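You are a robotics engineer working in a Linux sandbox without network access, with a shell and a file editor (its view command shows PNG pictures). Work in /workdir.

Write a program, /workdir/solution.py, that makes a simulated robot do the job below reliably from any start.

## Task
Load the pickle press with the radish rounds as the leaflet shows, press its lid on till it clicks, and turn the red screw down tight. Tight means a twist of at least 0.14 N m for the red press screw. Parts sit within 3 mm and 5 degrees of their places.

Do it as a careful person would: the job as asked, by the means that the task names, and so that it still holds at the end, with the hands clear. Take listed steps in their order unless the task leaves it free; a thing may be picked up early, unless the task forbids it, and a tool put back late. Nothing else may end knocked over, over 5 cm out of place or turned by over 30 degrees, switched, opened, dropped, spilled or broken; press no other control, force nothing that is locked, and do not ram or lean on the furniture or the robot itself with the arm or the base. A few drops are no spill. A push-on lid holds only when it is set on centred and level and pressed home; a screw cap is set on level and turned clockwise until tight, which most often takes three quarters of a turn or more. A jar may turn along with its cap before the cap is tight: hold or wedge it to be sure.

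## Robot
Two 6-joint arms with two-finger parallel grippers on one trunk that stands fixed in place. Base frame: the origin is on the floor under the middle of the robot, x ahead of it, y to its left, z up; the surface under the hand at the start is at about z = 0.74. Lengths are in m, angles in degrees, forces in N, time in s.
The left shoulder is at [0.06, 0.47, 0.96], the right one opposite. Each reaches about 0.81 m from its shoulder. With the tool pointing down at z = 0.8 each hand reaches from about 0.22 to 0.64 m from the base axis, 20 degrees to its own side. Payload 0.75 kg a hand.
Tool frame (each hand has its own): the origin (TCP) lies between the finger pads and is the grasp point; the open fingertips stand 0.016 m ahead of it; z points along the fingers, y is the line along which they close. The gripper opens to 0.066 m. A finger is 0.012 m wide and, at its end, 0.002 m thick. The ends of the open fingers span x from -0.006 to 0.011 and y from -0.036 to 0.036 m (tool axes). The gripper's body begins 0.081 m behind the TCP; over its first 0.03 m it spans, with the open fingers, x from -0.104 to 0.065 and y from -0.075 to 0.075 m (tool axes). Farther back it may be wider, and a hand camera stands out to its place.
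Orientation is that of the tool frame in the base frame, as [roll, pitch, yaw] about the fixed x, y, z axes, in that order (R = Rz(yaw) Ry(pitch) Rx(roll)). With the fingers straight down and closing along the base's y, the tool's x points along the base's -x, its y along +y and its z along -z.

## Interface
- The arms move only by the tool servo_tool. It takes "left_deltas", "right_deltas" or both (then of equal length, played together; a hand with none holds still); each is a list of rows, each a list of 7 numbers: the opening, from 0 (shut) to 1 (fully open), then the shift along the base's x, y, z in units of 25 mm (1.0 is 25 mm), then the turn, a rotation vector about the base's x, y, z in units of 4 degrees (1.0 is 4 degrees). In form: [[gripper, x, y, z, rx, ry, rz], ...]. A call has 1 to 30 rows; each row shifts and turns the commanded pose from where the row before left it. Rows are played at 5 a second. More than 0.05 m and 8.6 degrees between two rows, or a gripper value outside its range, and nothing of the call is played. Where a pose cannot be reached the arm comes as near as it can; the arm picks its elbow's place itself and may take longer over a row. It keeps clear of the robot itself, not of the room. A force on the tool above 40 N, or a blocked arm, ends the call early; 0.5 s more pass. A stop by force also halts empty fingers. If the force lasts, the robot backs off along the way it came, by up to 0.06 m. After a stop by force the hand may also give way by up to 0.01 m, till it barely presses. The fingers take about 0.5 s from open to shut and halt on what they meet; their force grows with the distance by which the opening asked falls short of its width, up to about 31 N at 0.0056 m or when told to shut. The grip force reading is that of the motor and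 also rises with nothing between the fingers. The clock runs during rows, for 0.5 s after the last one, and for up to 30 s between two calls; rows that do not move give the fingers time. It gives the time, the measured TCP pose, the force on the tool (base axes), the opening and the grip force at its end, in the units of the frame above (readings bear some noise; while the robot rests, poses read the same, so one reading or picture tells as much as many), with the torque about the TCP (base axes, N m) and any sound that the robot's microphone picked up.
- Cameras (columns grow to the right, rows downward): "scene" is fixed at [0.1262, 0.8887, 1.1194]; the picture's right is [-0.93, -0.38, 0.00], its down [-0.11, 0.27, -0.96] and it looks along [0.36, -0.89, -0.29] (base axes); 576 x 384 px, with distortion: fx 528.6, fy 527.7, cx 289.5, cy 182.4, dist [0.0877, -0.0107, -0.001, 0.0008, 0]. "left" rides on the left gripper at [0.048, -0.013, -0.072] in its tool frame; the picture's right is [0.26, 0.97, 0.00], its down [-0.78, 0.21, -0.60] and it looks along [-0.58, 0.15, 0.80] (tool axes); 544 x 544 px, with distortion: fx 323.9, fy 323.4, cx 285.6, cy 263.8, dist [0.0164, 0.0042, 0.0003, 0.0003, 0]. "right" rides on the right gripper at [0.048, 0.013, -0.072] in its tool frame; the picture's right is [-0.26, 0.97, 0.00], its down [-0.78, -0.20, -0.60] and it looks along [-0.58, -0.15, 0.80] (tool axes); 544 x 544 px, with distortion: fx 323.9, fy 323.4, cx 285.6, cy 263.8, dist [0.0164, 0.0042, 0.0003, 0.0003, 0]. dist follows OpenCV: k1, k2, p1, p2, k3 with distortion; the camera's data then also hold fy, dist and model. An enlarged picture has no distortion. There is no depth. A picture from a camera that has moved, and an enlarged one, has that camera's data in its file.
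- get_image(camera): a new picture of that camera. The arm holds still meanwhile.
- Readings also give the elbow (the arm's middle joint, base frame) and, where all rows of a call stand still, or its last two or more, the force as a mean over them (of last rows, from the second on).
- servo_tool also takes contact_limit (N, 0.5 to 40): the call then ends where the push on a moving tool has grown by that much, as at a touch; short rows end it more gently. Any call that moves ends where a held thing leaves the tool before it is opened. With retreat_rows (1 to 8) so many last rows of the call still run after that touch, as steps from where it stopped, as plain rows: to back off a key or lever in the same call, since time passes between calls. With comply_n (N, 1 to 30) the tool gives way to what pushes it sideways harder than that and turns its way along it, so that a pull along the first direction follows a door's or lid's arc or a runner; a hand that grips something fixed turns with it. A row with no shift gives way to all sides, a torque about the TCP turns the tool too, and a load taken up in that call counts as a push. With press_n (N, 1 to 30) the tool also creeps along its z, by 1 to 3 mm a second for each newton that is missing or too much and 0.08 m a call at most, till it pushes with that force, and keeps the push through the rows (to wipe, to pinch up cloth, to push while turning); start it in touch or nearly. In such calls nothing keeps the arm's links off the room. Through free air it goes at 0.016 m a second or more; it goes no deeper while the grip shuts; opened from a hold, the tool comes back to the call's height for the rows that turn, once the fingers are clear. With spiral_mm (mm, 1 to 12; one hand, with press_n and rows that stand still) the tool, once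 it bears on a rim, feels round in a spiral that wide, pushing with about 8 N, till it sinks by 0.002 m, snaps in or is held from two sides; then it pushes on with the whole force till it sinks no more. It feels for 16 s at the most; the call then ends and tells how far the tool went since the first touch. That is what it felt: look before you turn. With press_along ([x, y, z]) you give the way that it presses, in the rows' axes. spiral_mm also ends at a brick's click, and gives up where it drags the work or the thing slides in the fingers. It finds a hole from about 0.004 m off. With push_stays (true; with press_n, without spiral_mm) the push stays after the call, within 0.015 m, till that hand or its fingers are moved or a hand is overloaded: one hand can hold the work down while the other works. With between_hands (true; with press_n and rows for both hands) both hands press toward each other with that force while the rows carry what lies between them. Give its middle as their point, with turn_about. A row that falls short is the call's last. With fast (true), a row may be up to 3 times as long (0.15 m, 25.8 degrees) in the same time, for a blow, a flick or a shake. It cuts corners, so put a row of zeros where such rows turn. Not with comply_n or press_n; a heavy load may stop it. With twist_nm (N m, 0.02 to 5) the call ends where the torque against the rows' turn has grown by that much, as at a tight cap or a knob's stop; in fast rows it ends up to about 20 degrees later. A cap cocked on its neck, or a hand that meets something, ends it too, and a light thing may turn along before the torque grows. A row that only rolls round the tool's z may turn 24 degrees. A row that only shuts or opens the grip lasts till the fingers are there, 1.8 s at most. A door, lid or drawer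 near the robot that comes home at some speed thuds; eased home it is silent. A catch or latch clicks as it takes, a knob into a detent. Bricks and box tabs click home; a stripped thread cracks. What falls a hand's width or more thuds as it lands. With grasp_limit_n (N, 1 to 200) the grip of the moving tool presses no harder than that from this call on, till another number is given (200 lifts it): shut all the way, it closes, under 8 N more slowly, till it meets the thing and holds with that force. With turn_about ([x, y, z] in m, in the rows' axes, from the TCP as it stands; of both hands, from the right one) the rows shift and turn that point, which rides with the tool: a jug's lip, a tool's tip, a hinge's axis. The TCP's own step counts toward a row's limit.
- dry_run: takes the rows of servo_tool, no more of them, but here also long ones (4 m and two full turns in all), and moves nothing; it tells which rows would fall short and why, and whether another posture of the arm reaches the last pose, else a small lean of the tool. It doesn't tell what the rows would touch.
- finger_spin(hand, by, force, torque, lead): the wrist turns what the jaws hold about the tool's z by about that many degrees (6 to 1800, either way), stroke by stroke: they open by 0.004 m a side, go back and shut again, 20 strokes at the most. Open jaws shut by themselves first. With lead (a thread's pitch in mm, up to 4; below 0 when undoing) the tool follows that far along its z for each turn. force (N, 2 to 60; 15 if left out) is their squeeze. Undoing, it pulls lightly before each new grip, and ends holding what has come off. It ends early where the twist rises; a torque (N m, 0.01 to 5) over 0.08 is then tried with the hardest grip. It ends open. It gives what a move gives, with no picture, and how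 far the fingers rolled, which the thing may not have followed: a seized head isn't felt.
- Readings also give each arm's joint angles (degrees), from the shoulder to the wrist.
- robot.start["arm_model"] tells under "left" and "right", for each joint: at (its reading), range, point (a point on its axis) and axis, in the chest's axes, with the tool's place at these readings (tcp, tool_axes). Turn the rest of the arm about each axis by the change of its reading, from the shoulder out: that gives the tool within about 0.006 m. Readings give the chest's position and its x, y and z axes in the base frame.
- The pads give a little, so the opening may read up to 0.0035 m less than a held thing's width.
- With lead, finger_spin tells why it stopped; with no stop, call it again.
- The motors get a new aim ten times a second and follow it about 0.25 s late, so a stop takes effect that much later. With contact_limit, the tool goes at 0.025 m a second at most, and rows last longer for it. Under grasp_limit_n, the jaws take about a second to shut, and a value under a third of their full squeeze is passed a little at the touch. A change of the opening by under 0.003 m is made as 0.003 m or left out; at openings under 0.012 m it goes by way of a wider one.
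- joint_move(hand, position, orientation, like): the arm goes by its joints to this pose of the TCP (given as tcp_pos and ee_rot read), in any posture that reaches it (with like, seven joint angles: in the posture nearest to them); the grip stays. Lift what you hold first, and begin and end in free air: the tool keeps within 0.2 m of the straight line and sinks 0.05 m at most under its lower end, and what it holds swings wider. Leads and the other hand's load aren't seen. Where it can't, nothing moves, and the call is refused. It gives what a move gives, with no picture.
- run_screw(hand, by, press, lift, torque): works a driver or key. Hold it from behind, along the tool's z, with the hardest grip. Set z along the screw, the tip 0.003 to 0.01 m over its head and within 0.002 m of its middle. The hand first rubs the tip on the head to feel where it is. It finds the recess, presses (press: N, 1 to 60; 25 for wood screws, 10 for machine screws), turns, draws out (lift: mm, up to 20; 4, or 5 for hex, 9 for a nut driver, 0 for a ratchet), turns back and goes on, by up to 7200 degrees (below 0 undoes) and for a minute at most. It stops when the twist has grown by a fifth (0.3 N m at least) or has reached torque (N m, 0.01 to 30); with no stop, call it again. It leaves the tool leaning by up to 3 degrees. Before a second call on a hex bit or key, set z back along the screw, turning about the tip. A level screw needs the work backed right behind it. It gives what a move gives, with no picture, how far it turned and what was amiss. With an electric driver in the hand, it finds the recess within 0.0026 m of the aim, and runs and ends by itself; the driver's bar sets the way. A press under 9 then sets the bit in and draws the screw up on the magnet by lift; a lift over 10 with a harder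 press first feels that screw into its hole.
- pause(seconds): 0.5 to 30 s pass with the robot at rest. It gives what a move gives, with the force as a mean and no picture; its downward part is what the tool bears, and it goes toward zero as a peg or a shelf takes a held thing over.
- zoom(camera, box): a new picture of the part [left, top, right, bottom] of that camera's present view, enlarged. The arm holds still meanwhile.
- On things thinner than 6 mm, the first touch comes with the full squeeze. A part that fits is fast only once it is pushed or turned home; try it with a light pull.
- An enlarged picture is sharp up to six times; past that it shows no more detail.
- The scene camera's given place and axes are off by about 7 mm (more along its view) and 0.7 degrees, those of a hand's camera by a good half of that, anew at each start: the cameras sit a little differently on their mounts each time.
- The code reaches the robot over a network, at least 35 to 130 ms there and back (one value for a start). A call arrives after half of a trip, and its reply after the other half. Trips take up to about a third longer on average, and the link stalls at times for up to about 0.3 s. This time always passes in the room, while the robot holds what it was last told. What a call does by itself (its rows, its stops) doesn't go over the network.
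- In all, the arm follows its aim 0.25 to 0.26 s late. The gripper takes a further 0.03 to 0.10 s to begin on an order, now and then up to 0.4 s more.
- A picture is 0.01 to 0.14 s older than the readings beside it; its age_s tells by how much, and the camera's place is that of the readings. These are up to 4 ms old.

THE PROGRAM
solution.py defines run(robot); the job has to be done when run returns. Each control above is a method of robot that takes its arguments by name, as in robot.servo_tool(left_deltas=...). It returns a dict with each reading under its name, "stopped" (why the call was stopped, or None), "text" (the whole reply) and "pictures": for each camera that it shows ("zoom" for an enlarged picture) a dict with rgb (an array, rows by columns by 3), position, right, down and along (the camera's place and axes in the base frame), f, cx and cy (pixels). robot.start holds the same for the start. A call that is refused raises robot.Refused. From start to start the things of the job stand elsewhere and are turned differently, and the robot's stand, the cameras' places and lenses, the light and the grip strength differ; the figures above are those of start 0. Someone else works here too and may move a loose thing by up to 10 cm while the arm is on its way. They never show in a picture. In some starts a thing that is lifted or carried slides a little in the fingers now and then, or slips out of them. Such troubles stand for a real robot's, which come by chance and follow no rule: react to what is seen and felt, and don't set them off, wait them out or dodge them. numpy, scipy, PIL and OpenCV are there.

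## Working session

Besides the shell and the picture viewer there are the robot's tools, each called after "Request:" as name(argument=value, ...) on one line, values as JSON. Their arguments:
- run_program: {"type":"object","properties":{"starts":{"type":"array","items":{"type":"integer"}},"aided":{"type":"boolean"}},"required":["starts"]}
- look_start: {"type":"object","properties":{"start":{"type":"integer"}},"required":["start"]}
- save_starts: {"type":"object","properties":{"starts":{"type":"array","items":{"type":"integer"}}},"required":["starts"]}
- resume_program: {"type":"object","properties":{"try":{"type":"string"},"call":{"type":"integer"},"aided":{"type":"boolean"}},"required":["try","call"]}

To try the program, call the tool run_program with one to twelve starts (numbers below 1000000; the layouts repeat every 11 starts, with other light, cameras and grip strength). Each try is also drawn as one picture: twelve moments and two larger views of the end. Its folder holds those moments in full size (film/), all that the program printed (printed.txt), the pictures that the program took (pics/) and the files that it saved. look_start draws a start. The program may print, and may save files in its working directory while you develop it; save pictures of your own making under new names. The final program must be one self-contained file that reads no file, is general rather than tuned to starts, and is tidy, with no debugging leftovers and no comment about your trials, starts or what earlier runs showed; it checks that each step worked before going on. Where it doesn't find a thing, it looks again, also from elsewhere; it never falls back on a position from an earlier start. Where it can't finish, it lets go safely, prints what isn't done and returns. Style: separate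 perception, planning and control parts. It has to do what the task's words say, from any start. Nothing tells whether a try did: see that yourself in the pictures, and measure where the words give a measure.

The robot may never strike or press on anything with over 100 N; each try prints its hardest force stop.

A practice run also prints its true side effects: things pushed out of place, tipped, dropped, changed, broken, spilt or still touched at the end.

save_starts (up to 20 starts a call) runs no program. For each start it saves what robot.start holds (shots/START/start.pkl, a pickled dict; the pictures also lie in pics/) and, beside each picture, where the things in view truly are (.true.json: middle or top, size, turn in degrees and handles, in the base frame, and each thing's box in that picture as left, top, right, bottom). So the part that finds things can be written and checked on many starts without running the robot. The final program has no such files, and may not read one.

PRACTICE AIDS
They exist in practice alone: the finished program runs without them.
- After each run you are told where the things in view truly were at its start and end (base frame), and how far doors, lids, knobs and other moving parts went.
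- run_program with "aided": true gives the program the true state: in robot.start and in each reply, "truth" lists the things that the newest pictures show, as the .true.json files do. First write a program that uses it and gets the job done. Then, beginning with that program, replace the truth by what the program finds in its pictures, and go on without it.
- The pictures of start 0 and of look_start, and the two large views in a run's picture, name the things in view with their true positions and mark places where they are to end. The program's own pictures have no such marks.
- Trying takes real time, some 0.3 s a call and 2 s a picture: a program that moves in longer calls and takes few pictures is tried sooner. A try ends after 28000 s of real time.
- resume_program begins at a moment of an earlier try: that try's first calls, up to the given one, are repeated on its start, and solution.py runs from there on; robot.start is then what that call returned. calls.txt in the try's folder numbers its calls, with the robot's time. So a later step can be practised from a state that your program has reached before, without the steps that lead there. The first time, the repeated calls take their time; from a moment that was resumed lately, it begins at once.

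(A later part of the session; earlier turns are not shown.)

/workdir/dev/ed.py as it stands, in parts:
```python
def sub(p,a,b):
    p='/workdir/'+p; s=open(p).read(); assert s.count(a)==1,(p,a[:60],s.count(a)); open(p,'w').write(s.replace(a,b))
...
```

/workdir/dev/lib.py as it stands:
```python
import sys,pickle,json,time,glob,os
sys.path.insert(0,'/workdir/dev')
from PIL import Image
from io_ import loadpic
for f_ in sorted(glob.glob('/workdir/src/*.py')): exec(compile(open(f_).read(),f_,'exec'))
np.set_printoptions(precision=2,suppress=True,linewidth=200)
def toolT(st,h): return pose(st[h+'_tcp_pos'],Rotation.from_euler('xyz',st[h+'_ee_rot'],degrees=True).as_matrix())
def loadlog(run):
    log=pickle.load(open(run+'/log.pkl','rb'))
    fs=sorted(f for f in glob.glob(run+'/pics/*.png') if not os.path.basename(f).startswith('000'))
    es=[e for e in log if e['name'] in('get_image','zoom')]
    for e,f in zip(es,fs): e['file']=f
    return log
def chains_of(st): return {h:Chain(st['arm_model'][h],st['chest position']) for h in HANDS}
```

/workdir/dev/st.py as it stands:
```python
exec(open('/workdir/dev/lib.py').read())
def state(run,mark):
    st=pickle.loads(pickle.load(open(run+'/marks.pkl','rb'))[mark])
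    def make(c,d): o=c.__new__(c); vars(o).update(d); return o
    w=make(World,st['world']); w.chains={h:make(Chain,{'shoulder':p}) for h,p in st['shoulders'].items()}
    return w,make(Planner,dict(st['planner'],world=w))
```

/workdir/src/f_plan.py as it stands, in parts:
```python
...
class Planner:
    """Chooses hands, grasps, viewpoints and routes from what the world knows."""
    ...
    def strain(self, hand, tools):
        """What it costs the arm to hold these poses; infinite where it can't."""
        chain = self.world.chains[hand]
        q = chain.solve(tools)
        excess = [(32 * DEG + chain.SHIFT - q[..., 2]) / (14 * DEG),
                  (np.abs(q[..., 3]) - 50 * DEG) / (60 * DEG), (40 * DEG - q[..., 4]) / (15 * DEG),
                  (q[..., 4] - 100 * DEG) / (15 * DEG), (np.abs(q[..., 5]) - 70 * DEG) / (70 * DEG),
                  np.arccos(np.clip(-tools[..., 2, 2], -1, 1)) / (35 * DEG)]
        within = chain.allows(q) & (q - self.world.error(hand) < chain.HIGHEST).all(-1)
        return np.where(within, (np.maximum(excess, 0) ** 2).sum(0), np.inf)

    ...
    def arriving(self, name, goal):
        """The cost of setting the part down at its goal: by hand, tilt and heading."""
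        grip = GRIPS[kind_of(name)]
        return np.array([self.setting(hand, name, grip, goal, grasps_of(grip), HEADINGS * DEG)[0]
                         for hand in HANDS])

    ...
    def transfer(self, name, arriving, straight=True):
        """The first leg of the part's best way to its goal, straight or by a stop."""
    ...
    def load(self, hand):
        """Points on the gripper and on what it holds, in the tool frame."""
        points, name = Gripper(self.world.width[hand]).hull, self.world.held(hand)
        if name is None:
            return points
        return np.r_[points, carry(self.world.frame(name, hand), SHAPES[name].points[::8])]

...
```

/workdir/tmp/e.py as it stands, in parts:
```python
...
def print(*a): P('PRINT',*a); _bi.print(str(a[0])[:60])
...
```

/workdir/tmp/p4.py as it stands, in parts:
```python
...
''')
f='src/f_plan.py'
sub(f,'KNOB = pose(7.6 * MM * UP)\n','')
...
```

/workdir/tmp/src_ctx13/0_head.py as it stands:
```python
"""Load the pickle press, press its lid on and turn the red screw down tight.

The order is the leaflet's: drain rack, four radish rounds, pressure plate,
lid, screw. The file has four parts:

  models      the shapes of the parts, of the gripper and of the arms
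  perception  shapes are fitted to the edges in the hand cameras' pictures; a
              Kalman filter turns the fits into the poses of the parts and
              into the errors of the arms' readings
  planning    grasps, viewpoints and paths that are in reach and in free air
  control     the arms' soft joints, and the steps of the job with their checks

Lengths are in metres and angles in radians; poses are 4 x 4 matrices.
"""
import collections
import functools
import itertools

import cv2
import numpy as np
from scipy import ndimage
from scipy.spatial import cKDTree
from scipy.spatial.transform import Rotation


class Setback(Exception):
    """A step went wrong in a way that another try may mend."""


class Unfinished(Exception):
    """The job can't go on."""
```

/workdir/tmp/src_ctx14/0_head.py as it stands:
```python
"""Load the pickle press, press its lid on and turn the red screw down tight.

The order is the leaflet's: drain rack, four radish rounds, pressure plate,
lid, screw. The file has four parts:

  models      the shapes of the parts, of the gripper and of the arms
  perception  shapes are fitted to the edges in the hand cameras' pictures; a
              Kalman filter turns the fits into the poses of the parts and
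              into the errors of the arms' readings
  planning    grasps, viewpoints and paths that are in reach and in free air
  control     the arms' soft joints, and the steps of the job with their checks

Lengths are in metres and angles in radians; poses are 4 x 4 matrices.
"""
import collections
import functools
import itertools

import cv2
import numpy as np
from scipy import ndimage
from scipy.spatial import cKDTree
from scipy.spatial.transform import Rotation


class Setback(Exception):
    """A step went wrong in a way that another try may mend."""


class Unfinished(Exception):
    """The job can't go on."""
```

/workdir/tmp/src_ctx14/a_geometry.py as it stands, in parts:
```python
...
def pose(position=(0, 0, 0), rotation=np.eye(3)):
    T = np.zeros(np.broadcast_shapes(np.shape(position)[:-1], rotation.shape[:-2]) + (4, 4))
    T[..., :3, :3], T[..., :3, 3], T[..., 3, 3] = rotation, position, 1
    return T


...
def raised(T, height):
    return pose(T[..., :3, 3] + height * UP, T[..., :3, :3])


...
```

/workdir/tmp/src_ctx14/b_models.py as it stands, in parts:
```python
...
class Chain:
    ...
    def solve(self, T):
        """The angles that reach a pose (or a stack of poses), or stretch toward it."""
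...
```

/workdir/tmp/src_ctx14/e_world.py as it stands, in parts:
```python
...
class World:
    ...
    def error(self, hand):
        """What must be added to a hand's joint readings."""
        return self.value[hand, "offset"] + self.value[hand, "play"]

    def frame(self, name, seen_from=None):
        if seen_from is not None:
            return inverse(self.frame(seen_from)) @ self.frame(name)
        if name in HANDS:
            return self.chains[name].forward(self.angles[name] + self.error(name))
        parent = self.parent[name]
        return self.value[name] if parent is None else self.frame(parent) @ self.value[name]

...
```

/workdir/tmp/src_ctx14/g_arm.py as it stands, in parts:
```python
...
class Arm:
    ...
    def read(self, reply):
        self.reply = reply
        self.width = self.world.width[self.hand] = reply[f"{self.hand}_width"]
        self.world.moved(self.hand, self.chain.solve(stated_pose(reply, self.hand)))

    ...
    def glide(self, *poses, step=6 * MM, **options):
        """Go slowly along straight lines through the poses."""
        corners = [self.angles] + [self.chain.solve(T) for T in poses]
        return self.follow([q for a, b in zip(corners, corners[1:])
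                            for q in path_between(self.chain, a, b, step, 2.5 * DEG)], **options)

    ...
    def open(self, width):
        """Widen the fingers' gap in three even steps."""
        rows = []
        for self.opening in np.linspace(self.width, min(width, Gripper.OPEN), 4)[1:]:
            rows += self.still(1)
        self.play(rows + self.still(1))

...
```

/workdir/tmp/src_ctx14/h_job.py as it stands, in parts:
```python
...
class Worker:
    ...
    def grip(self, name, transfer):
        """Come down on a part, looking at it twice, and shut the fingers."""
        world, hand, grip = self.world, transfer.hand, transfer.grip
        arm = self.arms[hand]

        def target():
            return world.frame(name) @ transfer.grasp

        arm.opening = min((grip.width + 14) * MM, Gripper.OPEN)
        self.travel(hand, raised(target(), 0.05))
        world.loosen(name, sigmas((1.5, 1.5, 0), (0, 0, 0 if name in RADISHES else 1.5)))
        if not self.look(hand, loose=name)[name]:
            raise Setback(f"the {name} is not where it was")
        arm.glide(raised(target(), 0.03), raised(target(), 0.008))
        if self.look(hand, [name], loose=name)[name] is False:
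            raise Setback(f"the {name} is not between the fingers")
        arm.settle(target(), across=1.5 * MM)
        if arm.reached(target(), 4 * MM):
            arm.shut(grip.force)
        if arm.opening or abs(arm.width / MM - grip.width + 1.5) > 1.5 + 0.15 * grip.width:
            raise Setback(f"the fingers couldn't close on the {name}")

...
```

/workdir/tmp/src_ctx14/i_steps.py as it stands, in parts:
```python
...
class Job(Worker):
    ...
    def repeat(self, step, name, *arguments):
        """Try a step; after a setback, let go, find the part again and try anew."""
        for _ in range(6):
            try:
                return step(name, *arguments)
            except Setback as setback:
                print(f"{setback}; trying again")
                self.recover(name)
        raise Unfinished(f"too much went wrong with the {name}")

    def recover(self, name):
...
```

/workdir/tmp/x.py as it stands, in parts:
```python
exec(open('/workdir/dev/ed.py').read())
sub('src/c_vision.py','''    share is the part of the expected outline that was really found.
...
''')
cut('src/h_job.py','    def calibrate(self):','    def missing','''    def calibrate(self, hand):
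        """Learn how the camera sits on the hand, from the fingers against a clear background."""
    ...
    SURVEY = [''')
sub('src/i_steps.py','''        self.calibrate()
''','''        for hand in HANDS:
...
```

Request:
resume_program(try="069_start270", call=56)

```text
start 270: the program ran to its end; ended at 157 s after 1 calls; force stops 1, the hardest at 40 N; side effects: none; picture: runs/070_start270/film.png
truly, at the start (base frame, m): pickle press tub middle [0.44, -0.047, 0.773], turned -91.0 degrees; drain rack middle [0.29, -0.039, 0.753], turned -90.0 degrees; pressure plate middle [0.313, 0.108, 0.751], turned -88.0 degrees; radish round middle [0.3, -0.215, 0.758], turned -3.0 degrees; radish round middle [0.354, -0.146, 0.757], turned 4.0 degrees; radish round middle [0.614, -0.054, 0.751], turned 176.0 degrees; radish round middle [0.606, -0.171, 0.751], turned -25.0 degrees; pickle press lid middle [0.453, 0.113, 0.757], turned -87.0 degrees; red press screw middle [0.423, -0.169, 0.769], turned -101.0 degrees; screw holder middle [0.565, 0.02, 0.755], turned -90.0 degrees; steel tea infuser middle [0.283, -0.28, 0.762], turned -90.0 degrees; radish dish middle [0.39, -0.177, 0.744], turned -86.0 degrees; tea ball middle [0.353, -0.28, 0.751], turned -90.0 degrees; blue guest cup middle [0.423, -0.28, 0.773], turned -90.0 degrees; wooden saucer middle [0.523, -0.28, 0.746], turned -90.0 degrees
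truly, at the end (base frame, m): pickle press tub middle [0.437, -0.048, 0.773], turned -91.0 degrees; drain rack middle [0.438, -0.047, 0.757], turned -91.0 degrees; pressure plate middle [0.313, 0.108, 0.751], turned -88.0 degrees; radish round middle [0.3, -0.215, 0.758], turned -3.0 degrees; radish round middle [0.354, -0.146, 0.757], turned 4.0 degrees; radish round middle [0.614, -0.054, 0.751], turned 176.0 degrees; radish round middle [0.606, -0.171, 0.751], turned -25.0 degrees; pickle press lid middle [0.453, 0.113, 0.757], turned -87.0 degrees; red press screw middle [0.423, -0.169, 0.769], turned -101.0 degrees; screw holder middle [0.565, 0.02, 0.755], turned -90.0 degrees; pickle leaflet middle [0.801, -0.038, 0.873], turned -91.0 degrees; wooden saucer middle [0.523, -0.28, 0.746], turned -90.0 degrees; radish dish middle [0.39, -0.177, 0.744], turned -86.0 degrees; blue cup lid middle [0.62, -0.31, 0.755], turned -90.0 degrees; blue guest cup middle [0.423, -0.28, 0.773], turned -90.0 degrees; tea ball middle [0.353, -0.28, 0.751], turned -90.0 degrees
```

```bash
cd /workdir && cut -c1-900 runs/070_start270/info.txt | grep -v "^left\|^chest\|^{"
```

```text
time: 155.8
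right_tcp_pos: [0.6162, -0.0551, 0.7981]
right_ee_rot: [176.4, 28.9, -143.4]
right_force: [15.6, 11.3, -3.4]
right_wrist_torque: [-0.08, 0.1, -0.07]
right_width: 0.0536
right_grip_force: 0.1
right_joint angles: [35.5, 68.2, 0.0, 30.1, 5.2, 53.0, -4.1]
right_elbow: [0.3051, -0.295, 1.0161]
right joints allow a turn about the tool's z of: [180.0, -170.0]
stops so far: 1, the hardest at 40 N
stopped in row 13 (right hand): the force on the tool passed its limit at 40 N (the readings are from after the stop); the commanded pose is now the measured one
time: 157.4
right_tcp_pos: [0.6153, -0.0558, 0.7987]
right_ee_rot: [176.4, 28.6, -143.4]
right_force: [-9.7, -7.3, -1.6]
right_mean force: [-8.75, -6.71, -1.14]
right_wrist_torque: [0.11, -0.08, 0.02]
right_width: 0.0536
right_grip_force: 0.1
right_joint angles: [35.5, 68.1, 0.0, 30.2, 5.2, 53.3, -4.1]
right_elbow: [0.3051, -0.295, 1.0169]
stops so far: 1, the hardest at 40 N
```

```bash
cd /workdir && grep -l "passed its limit" runs/*/out.txt | tr '\n' ' '; echo; grep -c "out of reach" runs/0[3-6]*/out.txt | grep -v ":0" | tr '\n' ' '; cat > tmp/t.py <<'E'
import pickle,glob,numpy as np,collections,re
rows=[]
for f in sorted(glob.glob('/workdir/runs/*/log.pkl')):
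    n=int(f.split('/')[3][:3])
    if n<52: continue
    t=open(f.replace('log.pkl','out.txt')).read()
    if 'SURVEY' not in t[:600]: continue
    marks=[(int(m.group(2)),m.group(1)) for m in re.finditer(r'MARK (\S+ \w+).* call (\d+)',t)]
    for e in pickle.load(open(f,'rb')):
        if e['name']!='servo_tool': continue
        h='left' if 'left_deltas' in e['args'] else 'right'
        q=e[h+'_joint angles']; F=np.array(e[h+'_force'])
        step=[m for c,m in marks if c<e['n']]
        rows.append((f.split('/')[3],step[-1] if step else 'survey',q[3],q[1],np.linalg.norm(F[:2]),e[h+'_tcp_pos'][2],e['n']))
el=np.array([r[2] for r in rows]); F=np.array([r[4] for r in rows])
print()
for a,b in zip((0,28,32,36,40,45,55,70),(28,32,36,40,45,55,70,200)):
    m=(el>=a)&(el<b)
    if m.any(): print(a,b,m.sum(),len({r[0] for r,k in zip(rows,m) if k}),np.round(np.percentile(F[m],[50,90,99,100]),1),collections.Counter(r[1] for r,k in zip(rows,m) if k).most_common(6) if b<=45 else '')
print(len({r[0] for r in rows}))
E
python3 tmp/t.py
```

```text
runs/041_start162/out.txt 
runs/033_start126/out.txt:3 runs/038_start140/out.txt:4 runs/052_start221/out.txt:2 runs/053_start221/out.txt:3 runs/057_start243/out.txt:2 runs/061_start249/out.txt:2 
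0 28 43 13 [10.3 17.9 21.7 22.4] [('tighten screw', 28), ('lay_round radish', 15)]
28 32 119 19 [10.4 17.9 23.8 24.4] [('tighten screw', 111), ('lay_round radish', 8)]
32 36 792 37 [ 9.4 17.  21.5 24.8] [('tighten screw', 622), ('lay_round radish', 168), ('insert rack', 2)]
36 40 1213 48 [ 8.4 16.1 20.6 23.5] [('tighten screw', 703), ('lay_round radish', 454), ('insert lid', 32), ('stand_screw screw', 10), ('cover_rounds plate', 8), ('insert rack', 6)]
40 45 3872 50 [ 7.8 14.8 19.3 22.5] [('tighten screw', 2812), ('lay_round radish', 830), ('cover_rounds plate', 80), ('stand_screw screw', 76), ('insert rack', 45), ('insert lid', 29)]
45 55 4915 50 [ 7.1 14.1 18.  20.5] 
55 70 4084 50 [ 4.8 10.7 14.7 18.3] 
70 200 4989 50 [ 2.8  6.7 10.4 14.8] 
50
```

Request:
resume_program(try="069_start270", call=67)

```text
start 270: the program ran to its end; ended at 186 s after 1 calls; force stops 2, the hardest at 40 N; side effects: none; picture: runs/071_start270/film.png
truly, at the start (base frame, m): pickle press tub middle [0.44, -0.047, 0.773], turned -91.0 degrees; drain rack middle [0.29, -0.039, 0.753], turned -90.0 degrees; pressure plate middle [0.313, 0.108, 0.751], turned -88.0 degrees; radish round middle [0.3, -0.215, 0.758], turned -3.0 degrees; radish round middle [0.354, -0.146, 0.757], turned 4.0 degrees; radish round middle [0.614, -0.054, 0.751], turned 176.0 degrees; radish round middle [0.606, -0.171, 0.751], turned -25.0 degrees; pickle press lid middle [0.453, 0.113, 0.757], turned -87.0 degrees; red press screw middle [0.423, -0.169, 0.769], turned -101.0 degrees; screw holder middle [0.565, 0.02, 0.755], turned -90.0 degrees; steel tea infuser middle [0.283, -0.28, 0.762], turned -90.0 degrees; radish dish middle [0.39, -0.177, 0.744], turned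 -86.0 degrees; tea ball middle [0.353, -0.28, 0.751], turned -90.0 degrees; blue guest cup middle [0.423, -0.28, 0.773], turned -90.0 degrees; wooden saucer middle [0.523, -0.28, 0.746], turned -90.0 degrees
truly, at the end (base frame, m): pickle press tub middle [0.437, -0.048, 0.773], turned -91.0 degrees; drain rack middle [0.438, -0.047, 0.757], turned -91.0 degrees; pressure plate middle [0.313, 0.108, 0.751], turned -88.0 degrees; radish round middle [0.3, -0.215, 0.758], turned -3.0 degrees; radish round middle [0.354, -0.146, 0.757], turned 4.0 degrees; radish round middle [0.614, -0.054, 0.751], turned 176.0 degrees; radish round middle [0.606, -0.171, 0.751], turned -25.0 degrees; pickle press lid middle [0.453, 0.113, 0.757], turned -87.0 degrees; red press screw middle [0.423, -0.169, 0.769], turned -101.0 degrees; screw holder middle [0.565, 0.02, 0.755], turned -90.0 degrees; pickle leaflet middle [0.801, -0.038, 0.873], turned -91.0 degrees; wooden saucer middle [0.523, -0.28, 0.746], turned -90.0 degrees; blue cup lid middle [0.62, -0.31, 0.755], turned -90.0 degrees; radish dish middle [0.39, -0.177, 0.744], turned -86.0 degrees; blue guest cup middle [0.423, -0.28, 0.773], turned -90.0 degrees; tea ball middle [0.353, -0.28, 0.751], turned -90.0 degrees
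```

Request:
resume_program(try="069_start270", call=77)

```text
start 270: the program ran to its end; ended at 219 s after 1 calls; force stops 2, the hardest at 40 N; side effects: none; picture: runs/072_start270/film.png
truly, at the start (base frame, m): pickle press tub middle [0.44, -0.047, 0.773], turned -91.0 degrees; drain rack middle [0.29, -0.039, 0.753], turned -90.0 degrees; pressure plate middle [0.313, 0.108, 0.751], turned -88.0 degrees; radish round middle [0.3, -0.215, 0.758], turned -3.0 degrees; radish round middle [0.354, -0.146, 0.757], turned 4.0 degrees; radish round middle [0.614, -0.054, 0.751], turned 176.0 degrees; radish round middle [0.606, -0.171, 0.751], turned -25.0 degrees; pickle press lid middle [0.453, 0.113, 0.757], turned -87.0 degrees; red press screw middle [0.423, -0.169, 0.769], turned -101.0 degrees; screw holder middle [0.565, 0.02, 0.755], turned -90.0 degrees; steel tea infuser middle [0.283, -0.28, 0.762], turned -90.0 degrees; radish dish middle [0.39, -0.177, 0.744], turned -86.0 degrees; tea ball middle [0.353, -0.28, 0.751], turned -90.0 degrees; blue guest cup middle [0.423, -0.28, 0.773], turned -90.0 degrees; wooden saucer middle [0.523, -0.28, 0.746], turned -90.0 degrees
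truly, at the end (base frame, m): pickle press tub middle [0.437, -0.048, 0.773], turned -91.0 degrees; drain rack middle [0.438, -0.047, 0.757], turned -91.0 degrees; pressure plate middle [0.313, 0.108, 0.751], turned -88.0 degrees; radish round middle [0.3, -0.215, 0.758], turned -3.0 degrees; radish round middle [0.354, -0.146, 0.757], turned 4.0 degrees; radish round middle [0.614, -0.054, 0.751], turned 176.0 degrees; radish round middle [0.606, -0.171, 0.751], turned -25.0 degrees; pickle press lid middle [0.453, 0.113, 0.757], turned -87.0 degrees; red press screw middle [0.423, -0.169, 0.769], turned -101.0 degrees; screw holder middle [0.565, 0.02, 0.755], turned -90.0 degrees; pickle leaflet middle [0.801, -0.038, 0.873], turned -91.0 degrees; wooden saucer middle [0.523, -0.28, 0.746], turned -90.0 degrees; blue cup lid middle [0.62, -0.31, 0.755], turned -90.0 degrees; radish dish middle [0.39, -0.177, 0.744], turned -86.0 degrees; blue guest cup middle [0.423, -0.28, 0.773], turned -90.0 degrees; tea ball middle [0.353, -0.28, 0.751], turned -90.0 degrees
```

```bash
cd /workdir && for r in 071 072; do cut -c1-200 runs/${r}_start270/info.txt | grep -v "^left\|^chest\|^{\|allow\|grip_force\|width"; done
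```

```text
time: 184.3
right_tcp_pos: [0.6191, -0.0597, 0.793]
right_ee_rot: [-179.5, -31.9, 56.6]
right_force: [-4.1, -2.5, -0.9]
right_wrist_torque: [0.01, -0.06, -0.05]
right_joint angles: [32.6, 68.4, 0.0, 31.7, 16.5, 51.6, 148.9]
right_elbow: [0.3131, -0.308, 1.0151]
stops so far: 2, the hardest at 40 N
stopped in row 5 (right hand): the force on the tool passed its limit at 40 N (the readings are from after the stop); the commanded pose is now the measured one
time: 185.8
right_tcp_pos: [0.619, -0.0596, 0.7933]
right_ee_rot: [-179.5, -31.9, 56.6]
right_force: [-3.2, -3.4, 1.1]
right_mean force: [-4.96, -3.16, -0.33]
right_wrist_torque: [0.04, -0.09, -0.04]
right_joint angles: [32.6, 68.4, 0.0, 31.7, 16.5, 51.6, 148.9]
right_elbow: [0.3131, -0.308, 1.0151]
stops so far: 2, the hardest at 40 N
time: 217.0
right_tcp_pos: [0.6159, -0.0532, 0.798]
right_ee_rot: [171.9, 34.2, 174.2]
right_force: [9.3, 8.1, -1.3]
right_wrist_torque: [0.0, 0.07, 0.04]
right_joint angles: [42.1, 68.6, 0.0, 31.5, -23.8, 52.2, 55.4]
right_elbow: [0.2831, -0.268, 1.0141]
stops so far: 3, the hardest at 40 N
stopped in row 3 (right hand): the force on the tool passed its limit at 40 N (the readings are from after the stop); the commanded pose is now the measured one
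time: 218.5
right_tcp_pos: [0.6155, -0.0537, 0.7978]
right_ee_rot: [172.1, 34.1, 174.3]
right_force: [-0.3, -1.0, -0.5]
right_mean force: [0.57, -0.26, 0.05]
right_wrist_torque: [0.09, -0.05, 0.09]
right_joint angles: [42.1, 68.5, 0.0, 31.6, -23.8, 52.3, 55.4]
right_elbow: [0.2831, -0.268, 1.0141]
stops so far: 3, the hardest at 40 N
```

```bash
cd /workdir && cat > solution.py <<'E'
def run(robot):
    with open("info.txt","w") as f:
        def go(d,n=1):
            r=robot.servo_tool(right_deltas=[[0.81,*d,0,0,0]]*n)
            f.write(f"{d} {n} {r['right_tcp_pos']} {r['right_joint angles']} {r['right_force']} {str(r['stopped'])[:60]} {[k[:40] for k in r if 'reach' in k]}\n")
        s=robot.start; f.write(f"{s['right_tcp_pos']} {s['right_joint angles']} {s['right_force']}\n")
        for _ in range(14): go([0,0,-0.16])
        go([0,0,0.24],8)
        go([0,0,-0.24],7)
        go([0,0,0.24],7)
        go([-0.4,-0.3,0],1)
        for _ in range(4): go([0,0,-0.24],2)
E
```

```text
(no output)
```

Request:
resume_program(try="069_start270", call=55)

```text
start 270: the program ran to its end; ended at 174 s after 22 calls; force stops 0; side effects: none; picture: runs/073_start270/film.png
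truly, at the start (base frame, m): pickle press tub middle [0.44, -0.047, 0.773], turned -91.0 degrees; drain rack middle [0.29, -0.039, 0.753], turned -90.0 degrees; pressure plate middle [0.313, 0.108, 0.751], turned -88.0 degrees; radish round middle [0.3, -0.215, 0.758], turned -3.0 degrees; radish round middle [0.354, -0.146, 0.757], turned 4.0 degrees; radish round middle [0.614, -0.054, 0.751], turned 176.0 degrees; radish round middle [0.606, -0.171, 0.751], turned -25.0 degrees; pickle press lid middle [0.453, 0.113, 0.757], turned -87.0 degrees; red press screw middle [0.423, -0.169, 0.769], turned -101.0 degrees; screw holder middle [0.565, 0.02, 0.755], turned -90.0 degrees; steel tea infuser middle [0.283, -0.28, 0.762], turned -90.0 degrees; radish dish middle [0.39, -0.177, 0.744], turned -86.0 degrees; tea ball middle [0.353, -0.28, 0.751], turned -90.0 degrees; blue guest cup middle [0.423, -0.28, 0.773], turned -90.0 degrees; wooden saucer middle [0.523, -0.28, 0.746], turned -90.0 degrees
truly, at the end (base frame, m): pickle press tub middle [0.437, -0.048, 0.773], turned -91.0 degrees; drain rack middle [0.438, -0.047, 0.757], turned -91.0 degrees; pressure plate middle [0.313, 0.108, 0.751], turned -88.0 degrees; radish round middle [0.3, -0.215, 0.758], turned -3.0 degrees; radish round middle [0.354, -0.146, 0.757], turned 4.0 degrees; radish round middle [0.614, -0.054, 0.751], turned 176.0 degrees; radish round middle [0.606, -0.171, 0.751], turned -25.0 degrees; pickle press lid middle [0.453, 0.113, 0.757], turned -87.0 degrees; red press screw middle [0.423, -0.169, 0.769], turned -101.0 degrees; screw holder middle [0.565, 0.02, 0.755], turned -90.0 degrees; pickle leaflet middle [0.801, -0.038, 0.873], turned -91.0 degrees; wooden saucer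 middle [0.523, -0.28, 0.746], turned -90.0 degrees; radish dish middle [0.39, -0.177, 0.744], turned -86.0 degrees; blue cup lid middle [0.62, -0.31, 0.755], turned -90.0 degrees; blue guest cup middle [0.423, -0.28, 0.773], turned -90.0 degrees; tea ball middle [0.353, -0.28, 0.751], turned -90.0 degrees
```

```bash
cd /workdir && cat runs/073_start270/info.txt
```

```text
[0.6138, -0.0587, 0.8248] [35.9, 63.4, 0.0, 34.6, 3.2, 52.7, -3.3] [11.2, 8.1, -0.5]
[0, 0, -0.16] 1 [0.6147, -0.0578, 0.8247] [35.9, 63.4, 0.0, 34.7, 3.3, 52.2, -3.3] [10.2, 6.0, 0.6] None []
[0, 0, -0.16] 1 [0.6135, -0.0584, 0.8188] [35.9, 63.5, 0.0, 35.6, 3.4, 51.3, -3.3] [11.3, 8.1, 1.2] None []
[0, 0, -0.16] 1 [0.6143, -0.058, 0.8193] [35.9, 63.5, 0.0, 35.7, 3.4, 51.0, -3.3] [5.5, 4.0, 1.4] None []
[0, 0, -0.16] 1 [0.6149, -0.0576, 0.818] [35.9, 63.6, 0.0, 35.9, 3.4, 50.4, -3.3] [6.3, 4.2, 2.6] None []
[0, 0, -0.16] 1 [0.6151, -0.0574, 0.817] [35.9, 63.6, 0.0, 36.1, 3.4, 50.0, -3.3] [-1.5, -0.4, 3.1] None []
[0, 0, -0.16] 1 [0.614, -0.058, 0.8099] [35.9, 63.7, 0.0, 37.2, 3.5, 49.0, -3.4] [5.7, 4.9, 1.8] None []
[0, 0, -0.16] 1 [0.614, -0.058, 0.8087] [35.9, 63.8, 0.0, 37.3, 3.5, 48.7, -3.5] [-2.2, -0.9, 3.6] None []
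[0, 0, -0.16] 1 [0.6143, -0.0579, 0.8055] [35.9, 64.0, 0.0, 37.5, 3.5, 48.1, -3.5] [3.4, 2.7, 2.7] None []
[0, 0, -0.16] 1 [0.613, -0.0588, 0.7986] [35.9, 64.6, 0.0, 37.7, 3.6, 48.0, -3.6] [-8.8, -5.7, 3.2] None []
[0, 0, -0.16] 1 [0.6143, -0.0577, 0.7971] [35.9, 64.8, 0.0, 37.6, 3.6, 47.3, -3.6] [-2.9, -1.6, 3.5] None []
[0, 0, -0.16] 1 [0.6141, -0.0578, 0.7931] [35.9, 65.2, 0.0, 37.6, 3.6, 47.0, -3.7] [-0.4, -0.8, 3.6] None []
[0, 0, -0.16] 1 [0.6137, -0.058, 0.788] [35.9, 65.6, 0.0, 37.6, 3.6, 46.7, -3.7] [-4.7, -2.0, 3.4] None []
[0, 0, -0.16] 1 [0.6134, -0.0587, 0.7833] [35.9, 66.1, 0.0, 37.7, 3.7, 46.4, -3.7] [-6.8, -5.6, 3.6] None []
[0, 0, -0.16] 1 [0.6138, -0.0581, 0.7808] [35.9, 66.4, 0.0, 37.6, 3.7, 45.9, -3.8] [-3.6, -2.4, 3.5] None []
[0, 0, 0.24] 8 [0.6081, -0.0615, 0.8016] [35.9, 64.2, 0.0, 37.1, 3.6, 50.9, -3.7] [-0.6, -0.9, -4.8] None []
[0, 0, -0.24] 7 [0.6143, -0.0577, 0.788] [35.9, 65.9, 0.0, 37.1, 3.6, 46.8, -3.8] [1.9, 0.6, 3.3] None []
[0, 0, 0.24] 7 [0.6093, -0.0609, 0.8058] [35.9, 64.1, 0.0, 36.6, 3.4, 51.2, -3.7] [9.1, 5.1, -3.6] None []
[-0.4, -0.3, 0] 1 [0.6016, -0.067, 0.8102] [35.9, 59.6, 0.0, 44.8, 3.5, 47.0, -3.7] [18.2, 13.3, -5.1] None []
[0, 0, -0.24] 2 [0.6024, -0.0663, 0.8071] [35.9, 59.6, 0.0, 45.7, 3.6, 45.4, -3.8] [10.4, 9.4, -1.2] None []
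[0, 0, -0.24] 2 [0.6047, -0.0648, 0.8063] [35.9, 59.8, 0.0, 45.9, 3.6, 44.0, -3.8] [1.1, 1.1, 3.0] None []
[0, 0, -0.24] 2 [0.6046, -0.0649, 0.7941] [35.9, 60.9, 0.0, 46.1, 3.8, 42.8, -4.0] [2.5, 2.6, 3.3] None []
[0, 0, -0.24] 2 [0.6045, -0.0648, 0.7828] [35.9, 61.9, 0.0, 46.2, 3.9, 41.6, -4.1] [2.0, 2.6, 3.7] None []
```

```bash
cd /workdir && cat > solution.py <<'E'
def run(robot):
    with open("info.txt","w") as f:
        def go(d,n=1):
            r=robot.servo_tool(right_deltas=[[1.0,*d,0,0,0]]*n)
            q=r['right_joint angles']
            f.write(f"{d} {n} {r['right_tcp_pos']} {q[1]} {q[3]} {q[5]} {r['right_force']} {str(r['stopped'])[:60]} {[k[:40] for k in r if 'reach' in k]}\n")
        go([0,0,0.3],4)
        for _ in range(7): go([0.048,0.036,0])
        go([0,0,-0.24],5); go([0,0,0.24],5); go([-0.16,-0.12,0],2); go([0.16,0.12,0],2); go([0,0,-0.24],5)
        for _ in range(12): go([0,0,-0.16])
E
```

```text
(no output)
```

Request:
resume_program(try="069_start270", call=55)

```text
start 270: the program ran to its end; ended at 176 s after 25 calls; force stops 1, the hardest at 40 N; side effects: none; picture: runs/074_start270/film.png
truly, at the start (base frame, m): pickle press tub middle [0.44, -0.047, 0.773], turned -91.0 degrees; drain rack middle [0.29, -0.039, 0.753], turned -90.0 degrees; pressure plate middle [0.313, 0.108, 0.751], turned -88.0 degrees; radish round middle [0.3, -0.215, 0.758], turned -3.0 degrees; radish round middle [0.354, -0.146, 0.757], turned 4.0 degrees; radish round middle [0.614, -0.054, 0.751], turned 176.0 degrees; radish round middle [0.606, -0.171, 0.751], turned -25.0 degrees; pickle press lid middle [0.453, 0.113, 0.757], turned -87.0 degrees; red press screw middle [0.423, -0.169, 0.769], turned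 -101.0 degrees; screw holder middle [0.565, 0.02, 0.755], turned -90.0 degrees; steel tea infuser middle [0.283, -0.28, 0.762], turned -90.0 degrees; radish dish middle [0.39, -0.177, 0.744], turned -86.0 degrees; tea ball middle [0.353, -0.28, 0.751], turned -90.0 degrees; blue guest cup middle [0.423, -0.28, 0.773], turned -90.0 degrees; wooden saucer middle [0.523, -0.28, 0.746], turned -90.0 degrees
truly, at the end (base frame, m): pickle press tub middle [0.437, -0.048, 0.773], turned -91.0 degrees; drain rack middle [0.438, -0.047, 0.757], turned -91.0 degrees; pressure plate middle [0.313, 0.108, 0.751], turned -88.0 degrees; radish round middle [0.3, -0.215, 0.758], turned -3.0 degrees; radish round middle [0.354, -0.146, 0.757], turned 4.0 degrees; radish round middle [0.614, -0.054, 0.751], turned 176.0 degrees; radish round middle [0.606, -0.171, 0.751], turned -25.0 degrees; pickle press lid middle [0.453, 0.113, 0.757], turned -87.0 degrees; red press screw middle [0.423, -0.169, 0.769], turned -101.0 degrees; screw holder middle [0.565, 0.02, 0.755], turned -90.0 degrees; pickle leaflet middle [0.801, -0.038, 0.873], turned -91.0 degrees; wooden saucer middle [0.523, -0.28, 0.746], turned -90.0 degrees; blue cup lid middle [0.62, -0.31, 0.755], turned -90.0 degrees; radish dish middle [0.39, -0.177, 0.744], turned -86.0 degrees; blue guest cup middle [0.423, -0.28, 0.773], turned -90.0 degrees; tea ball middle [0.353, -0.28, 0.751], turned -90.0 degrees
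```

```bash
cd /workdir && cat runs/074_start270/info.txt
```

```text
[0, 0, 0.3] 4 [0.6123, -0.0591, 0.8481] 62.7 31.3 57.6 [-6.7, -5.5, -4.5] None []
[0.048, 0.036, 0] 1 [0.6145, -0.0574, 0.8594] 62.5 29.9 58.3 [-17.2, -12.9, -0.5] None []
[0.048, 0.036, 0] 1 [0.616, -0.0563, 0.8618] 63.2 28.0 59.3 [-17.5, -12.7, 0.4] None []
[0.048, 0.036, 0] 1 [0.6173, -0.0556, 0.8612] 64.2 26.3 60.0 [-17.0, -13.1, 0.9] None []
[0.048, 0.036, 0] 1 [0.6184, -0.0547, 0.86] 65.6 23.5 61.5 [-15.8, -12.4, 0.5] None []
[0.048, 0.036, 0] 1 [0.6194, -0.0541, 0.8642] 65.7 22.6 61.9 [-19.4, -14.3, 1.5] None []
[0.048, 0.036, 0] 1 [0.6247, -0.05, 0.8966] 65.0 18.9 63.3 [10.0, 8.5, -1.1] stopped in row 1 (right hand): the force on the tool passed  []
[0.048, 0.036, 0] 1 [0.6256, -0.049, 0.92] 64.3 16.5 64.8 [-14.9, -10.2, 4.0] None []
[0, 0, -0.24] 5 [0.6256, -0.0494, 0.8654] 64.5 25.9 56.8 [17.0, 12.5, -1.2] None []
[0, 0, 0.24] 5 [0.6237, -0.05, 0.9027] 64.1 19.8 63.2 [-13.1, -9.0, -0.6] None []
[-0.16, -0.12, 0] 2 [0.6175, -0.055, 0.8942] 58.8 31.6 57.0 [21.0, 14.9, 0.2] None []
[0.16, 0.12, 0] 2 [0.6251, -0.0491, 0.9085] 64.3 18.4 63.6 [-12.1, -7.4, 0.2] None []
[0, 0, -0.24] 5 [0.6247, -0.0502, 0.8622] 64.3 27.0 56.2 [19.7, 15.1, -2.4] None []
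[0, 0, -0.16] 1 [0.6236, -0.051, 0.8584] 64.1 27.9 55.9 [5.1, 3.4, -3.1] None []
[0, 0, -0.16] 1 [0.6234, -0.0513, 0.8515] 64.2 28.9 54.7 [20.0, 14.4, -3.1] None []
[0, 0, -0.16] 1 [0.6238, -0.051, 0.8499] 64.1 29.6 53.9 [18.6, 15.1, -2.1] None []
[0, 0, -0.16] 1 [0.6227, -0.0516, 0.8433] 64.1 30.8 53.0 [21.2, 15.2, -2.5] None []
[0, 0, -0.16] 1 [0.6224, -0.0518, 0.8391] 64.1 31.6 52.2 [21.2, 14.9, -2.2] None []
[0, 0, -0.16] 1 [0.6227, -0.0515, 0.8395] 64.0 31.7 51.9 [6.0, 6.3, -2.2] None []
[0, 0, -0.16] 1 [0.6232, -0.0514, 0.838] 64.1 32.0 51.3 [7.0, 5.4, -1.4] None []
[0, 0, -0.16] 1 [0.6231, -0.0515, 0.8331] 64.1 32.8 50.4 [6.1, 5.4, -1.9] None []
[0, 0, -0.16] 1 [0.6236, -0.0512, 0.8328] 64.1 32.9 50.1 [1.7, 2.3, -0.1] None []
[0, 0, -0.16] 1 [0.6233, -0.0512, 0.8288] 64.3 33.5 49.4 [13.6, 10.3, -0.9] None []
[0, 0, -0.16] 1 [0.6237, -0.0511, 0.8276] 64.3 33.7 49.0 [4.1, 3.7, 0.1] None []
[0, 0, -0.16] 1 [0.624, -0.0509, 0.8251] 64.4 34.1 48.3 [10.5, 7.3, 0.7] None []
```

```bash
cd /workdir && export OMP_NUM_THREADS=1 && cat > tmp/t.py <<'E'
exec(open('/workdir/dev/st.py').read())
import glob
old=Planner.strain
def new(self,hand,tools):
    q=self.world.chains[hand].solve(tools); read=q-self.world.error(hand)
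    ex=[(38*DEG-np.minimum(q,read)[...,2])/(4*DEG),(np.maximum(q,read)[...,1]-64*DEG)/(2*DEG)]
    return old(self,hand,tools)+(np.maximum(ex,0)**2).sum(0)
for run in sorted(glob.glob('runs/066_*')):
    marks=pickle.load(open(run+'/marks.pkl','rb')); out=[]
    for m in marks:
        if not m.startswith(('lay_round','stand_screw')): continue
        w,p=state(run,m); n=m.split(' ',1)[1]
        if w.parent[n] is not None: continue
        r=min(np.hypot(*(w.frame(n)[:2,3]-c.shoulder[:2])) for c in w.chains.values())
        if r<0.635: continue
        res=[]
        for f in (old,new):
            Planner.strain=f
            if n=='screw': ts=[p.transfer(n,p.arriving(n,raised(w.frame('tub'),LEVELS['screw'])))]
            else:
                taken=[w.frame(x,'tub')[:2,3] for x in RADISHES if w.parent[x]=='tub']
                ts=[p.transfer(n,p.arriving(n,w.frame('tub')@pose([*q,0.0155]))) for q in QUARTERS if all(np.linalg.norm(q-t)>0.02 for t in taken)]
            t=min(ts,key=lambda t:t.cost); T=w.frame(n)@t.grasp; q=w.chains[t.hand].solve(T)/DEG; e=w.error(t.hand)/DEG
            res.append('%.1f %s tilt %d sh %.0f/%.0f el %.0f/%.0f%s'%(t.cost,t.grip.kind,np.arccos(-T[2,2])/DEG,q[1],q[1]-e[1],q[2],q[2]-e[2],' STOP' if t.stop is not None else ''))
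        print(run[-3:],n[:6],'%.3f'%r,' -> '.join(res),flush=True)
E
timeout 560 python3 tmp/t.py
```

```text
257 radish 0.658 4.4 radish tilt 25 sh 63/63 el 45/45 -> 4.4 radish tilt 25 sh 63/63 el 45/45
259 radish 0.687 4.6 radish tilt 30 sh 65/65 el 43/43 -> 4.6 radish tilt 30 sh 64/64 el 45/45
260 radish 0.675 12.4 radish tilt 38 sh 65/65 el 47/47 STOP -> 12.5 radish tilt 38 sh 65/65 el 47/47 STOP
260 screw 0.674 5.0 screw tilt 40 sh 68/68 el 41/42 -> 6.8 screw tilt 40 sh 68/68 el 41/42
261 radish 0.653 3.8 radish tilt 23 sh 61/62 el 48/47 -> 3.8 radish tilt 23 sh 61/62 el 48/47
261 screw 0.686 3.5 screw tilt 35 sh 62/62 el 50/50 -> 3.5 screw tilt 35 sh 62/62 el 50/50
262 radish 0.686 4.7 radish tilt 31 sh 65/66 el 43/42 -> 5.0 radish tilt 31 sh 65/66 el 43/42
262 radish 0.655 4.5 radish tilt 21 sh 62/62 el 46/46 -> 4.5 radish tilt 21 sh 62/62 el 46/46
263 radish 0.653 7.3 radish tilt 20 sh 65/64 el 39/40 STOP -> 7.4 radish tilt 22 sh 62/61 el 45/46 STOP
263 radish 0.674 4.8 radish tilt 26 sh 64/64 el 43/43 -> 4.8 radish tilt 26 sh 64/64 el 43/43
264 radish 0.679 7.3 radish tilt 25 sh 66/66 el 38/38 STOP -> 7.4 radish tilt 29 sh 64/63 el 45/45 STOP
264 radish 0.681 4.9 radish tilt 31 sh 68/68 el 37/38 -> 6.6 radish tilt 31 sh 64/65 el 44/44
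265 screw 0.671 6.0 faces tilt 31 sh 57/58 el 55/55 STOP -> 6.0 faces tilt 31 sh 57/58 el 55/55 STOP
266 screw 0.649 3.4 screw tilt 40 sh 56/56 el 64/65 -> 3.4 screw tilt 40 sh 56/56 el 64/65
267 screw 0.698 6.0 faces tilt 33 sh 61/61 el 49/50 STOP -> 6.0 faces tilt 33 sh 61/61 el 49/50 STOP
```

```bash
cd /workdir && export OMP_NUM_THREADS=1 && python3 - <<'E'
exec(open('/workdir/dev/ed.py').read())
sub('src/f_plan.py','''        excess = [(32 * DEG + chain.SHIFT - q[..., 2]) / (14 * DEG),
''','''        excess = [(q[..., 1] - 64 * DEG) / (2 * DEG), (43.3 * DEG - q[..., 2]) / (14 * DEG),
''')
sub('src/0_head.py','''class Unfinished(Exception):''','''class Misjudged(Exception):
    """A closer look shows that a plan won't do; nothing has been touched."""


class Unfinished(Exception):''')
sub('src/h_job.py','''            raise Setback(f"the {name} is not where it was")
        arm.glide(raised(target(), 0.03)''','''            raise Setback(f"the {name} is not where it was")
        if not np.isfinite(self.planner.strain(hand, raised(target(), 0.005))):
            raise Misjudged(f"the {name} lies too far off for this grip")
        arm.glide(raised(target(), 0.03)''')
sub('src/i_steps.py','''            except Setback as setback:
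                print(f"{setback}; trying again")
                self.recover(name)
''','''            except Misjudged as error:
                print(f"{error}; planning anew")
            except Setback as setback:
                print(f"{setback}; trying again")
                self.recover(name)
''')
E
grep -n "self.repeat\|set_aside\|self.take(\|self.grip(" src/*.py; sed -n '/def cover_rounds/,/self.insert(name)/p' src/i_steps.py | head -3; python3 dev/mk.py dev/full.py
```

```text
src/h_job.py:194:            self.grip(name, transfer)
src/h_job.py:227:    def set_aside(self, name, transfer):
src/h_job.py:228:        self.take(name, transfer)
src/h_job.py:237:                self.take(name, transfer)
src/h_job.py:239:            self.set_aside(name, transfer)
src/i_steps.py:16:                ("put the rack in", lambda: self.repeat(self.insert, "rack")),
src/i_steps.py:18:                ("put the plate on them", lambda: self.repeat(self.cover_rounds, "plate")),
src/i_steps.py:19:                ("see that the screw stays in reach", lambda: self.repeat(self.lay_out, "screw")),
src/i_steps.py:20:                ("set the lid on", lambda: self.repeat(self.insert, "lid")),
src/i_steps.py:21:                ("press the lid on", lambda: self.repeat(self.press_lid, "lid")),
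src/i_steps.py:22:                ("stand the screw in the lid", lambda: self.repeat(self.stand_screw, "screw")),
src/i_steps.py:23:                ("turn the screw tight", lambda: self.repeat(self.tighten, "screw"))]
src/i_steps.py:114:            self.repeat(self.lay_round, rounds.pop(index), quarters[quarter])
src/i_steps.py:120:            self.set_aside(name, self.planner.transfer(name, self.planner.arriving(
src/i_steps.py:126:                self.repeat(self.lay_round, part, self.quarter_of(part))
src/i_steps.py:224:            self.set_aside(name, transfer)
    def cover_rounds(self, name):
        """Put the plate on the rounds, once all four are seen to be in place."""
        world = self.world
```

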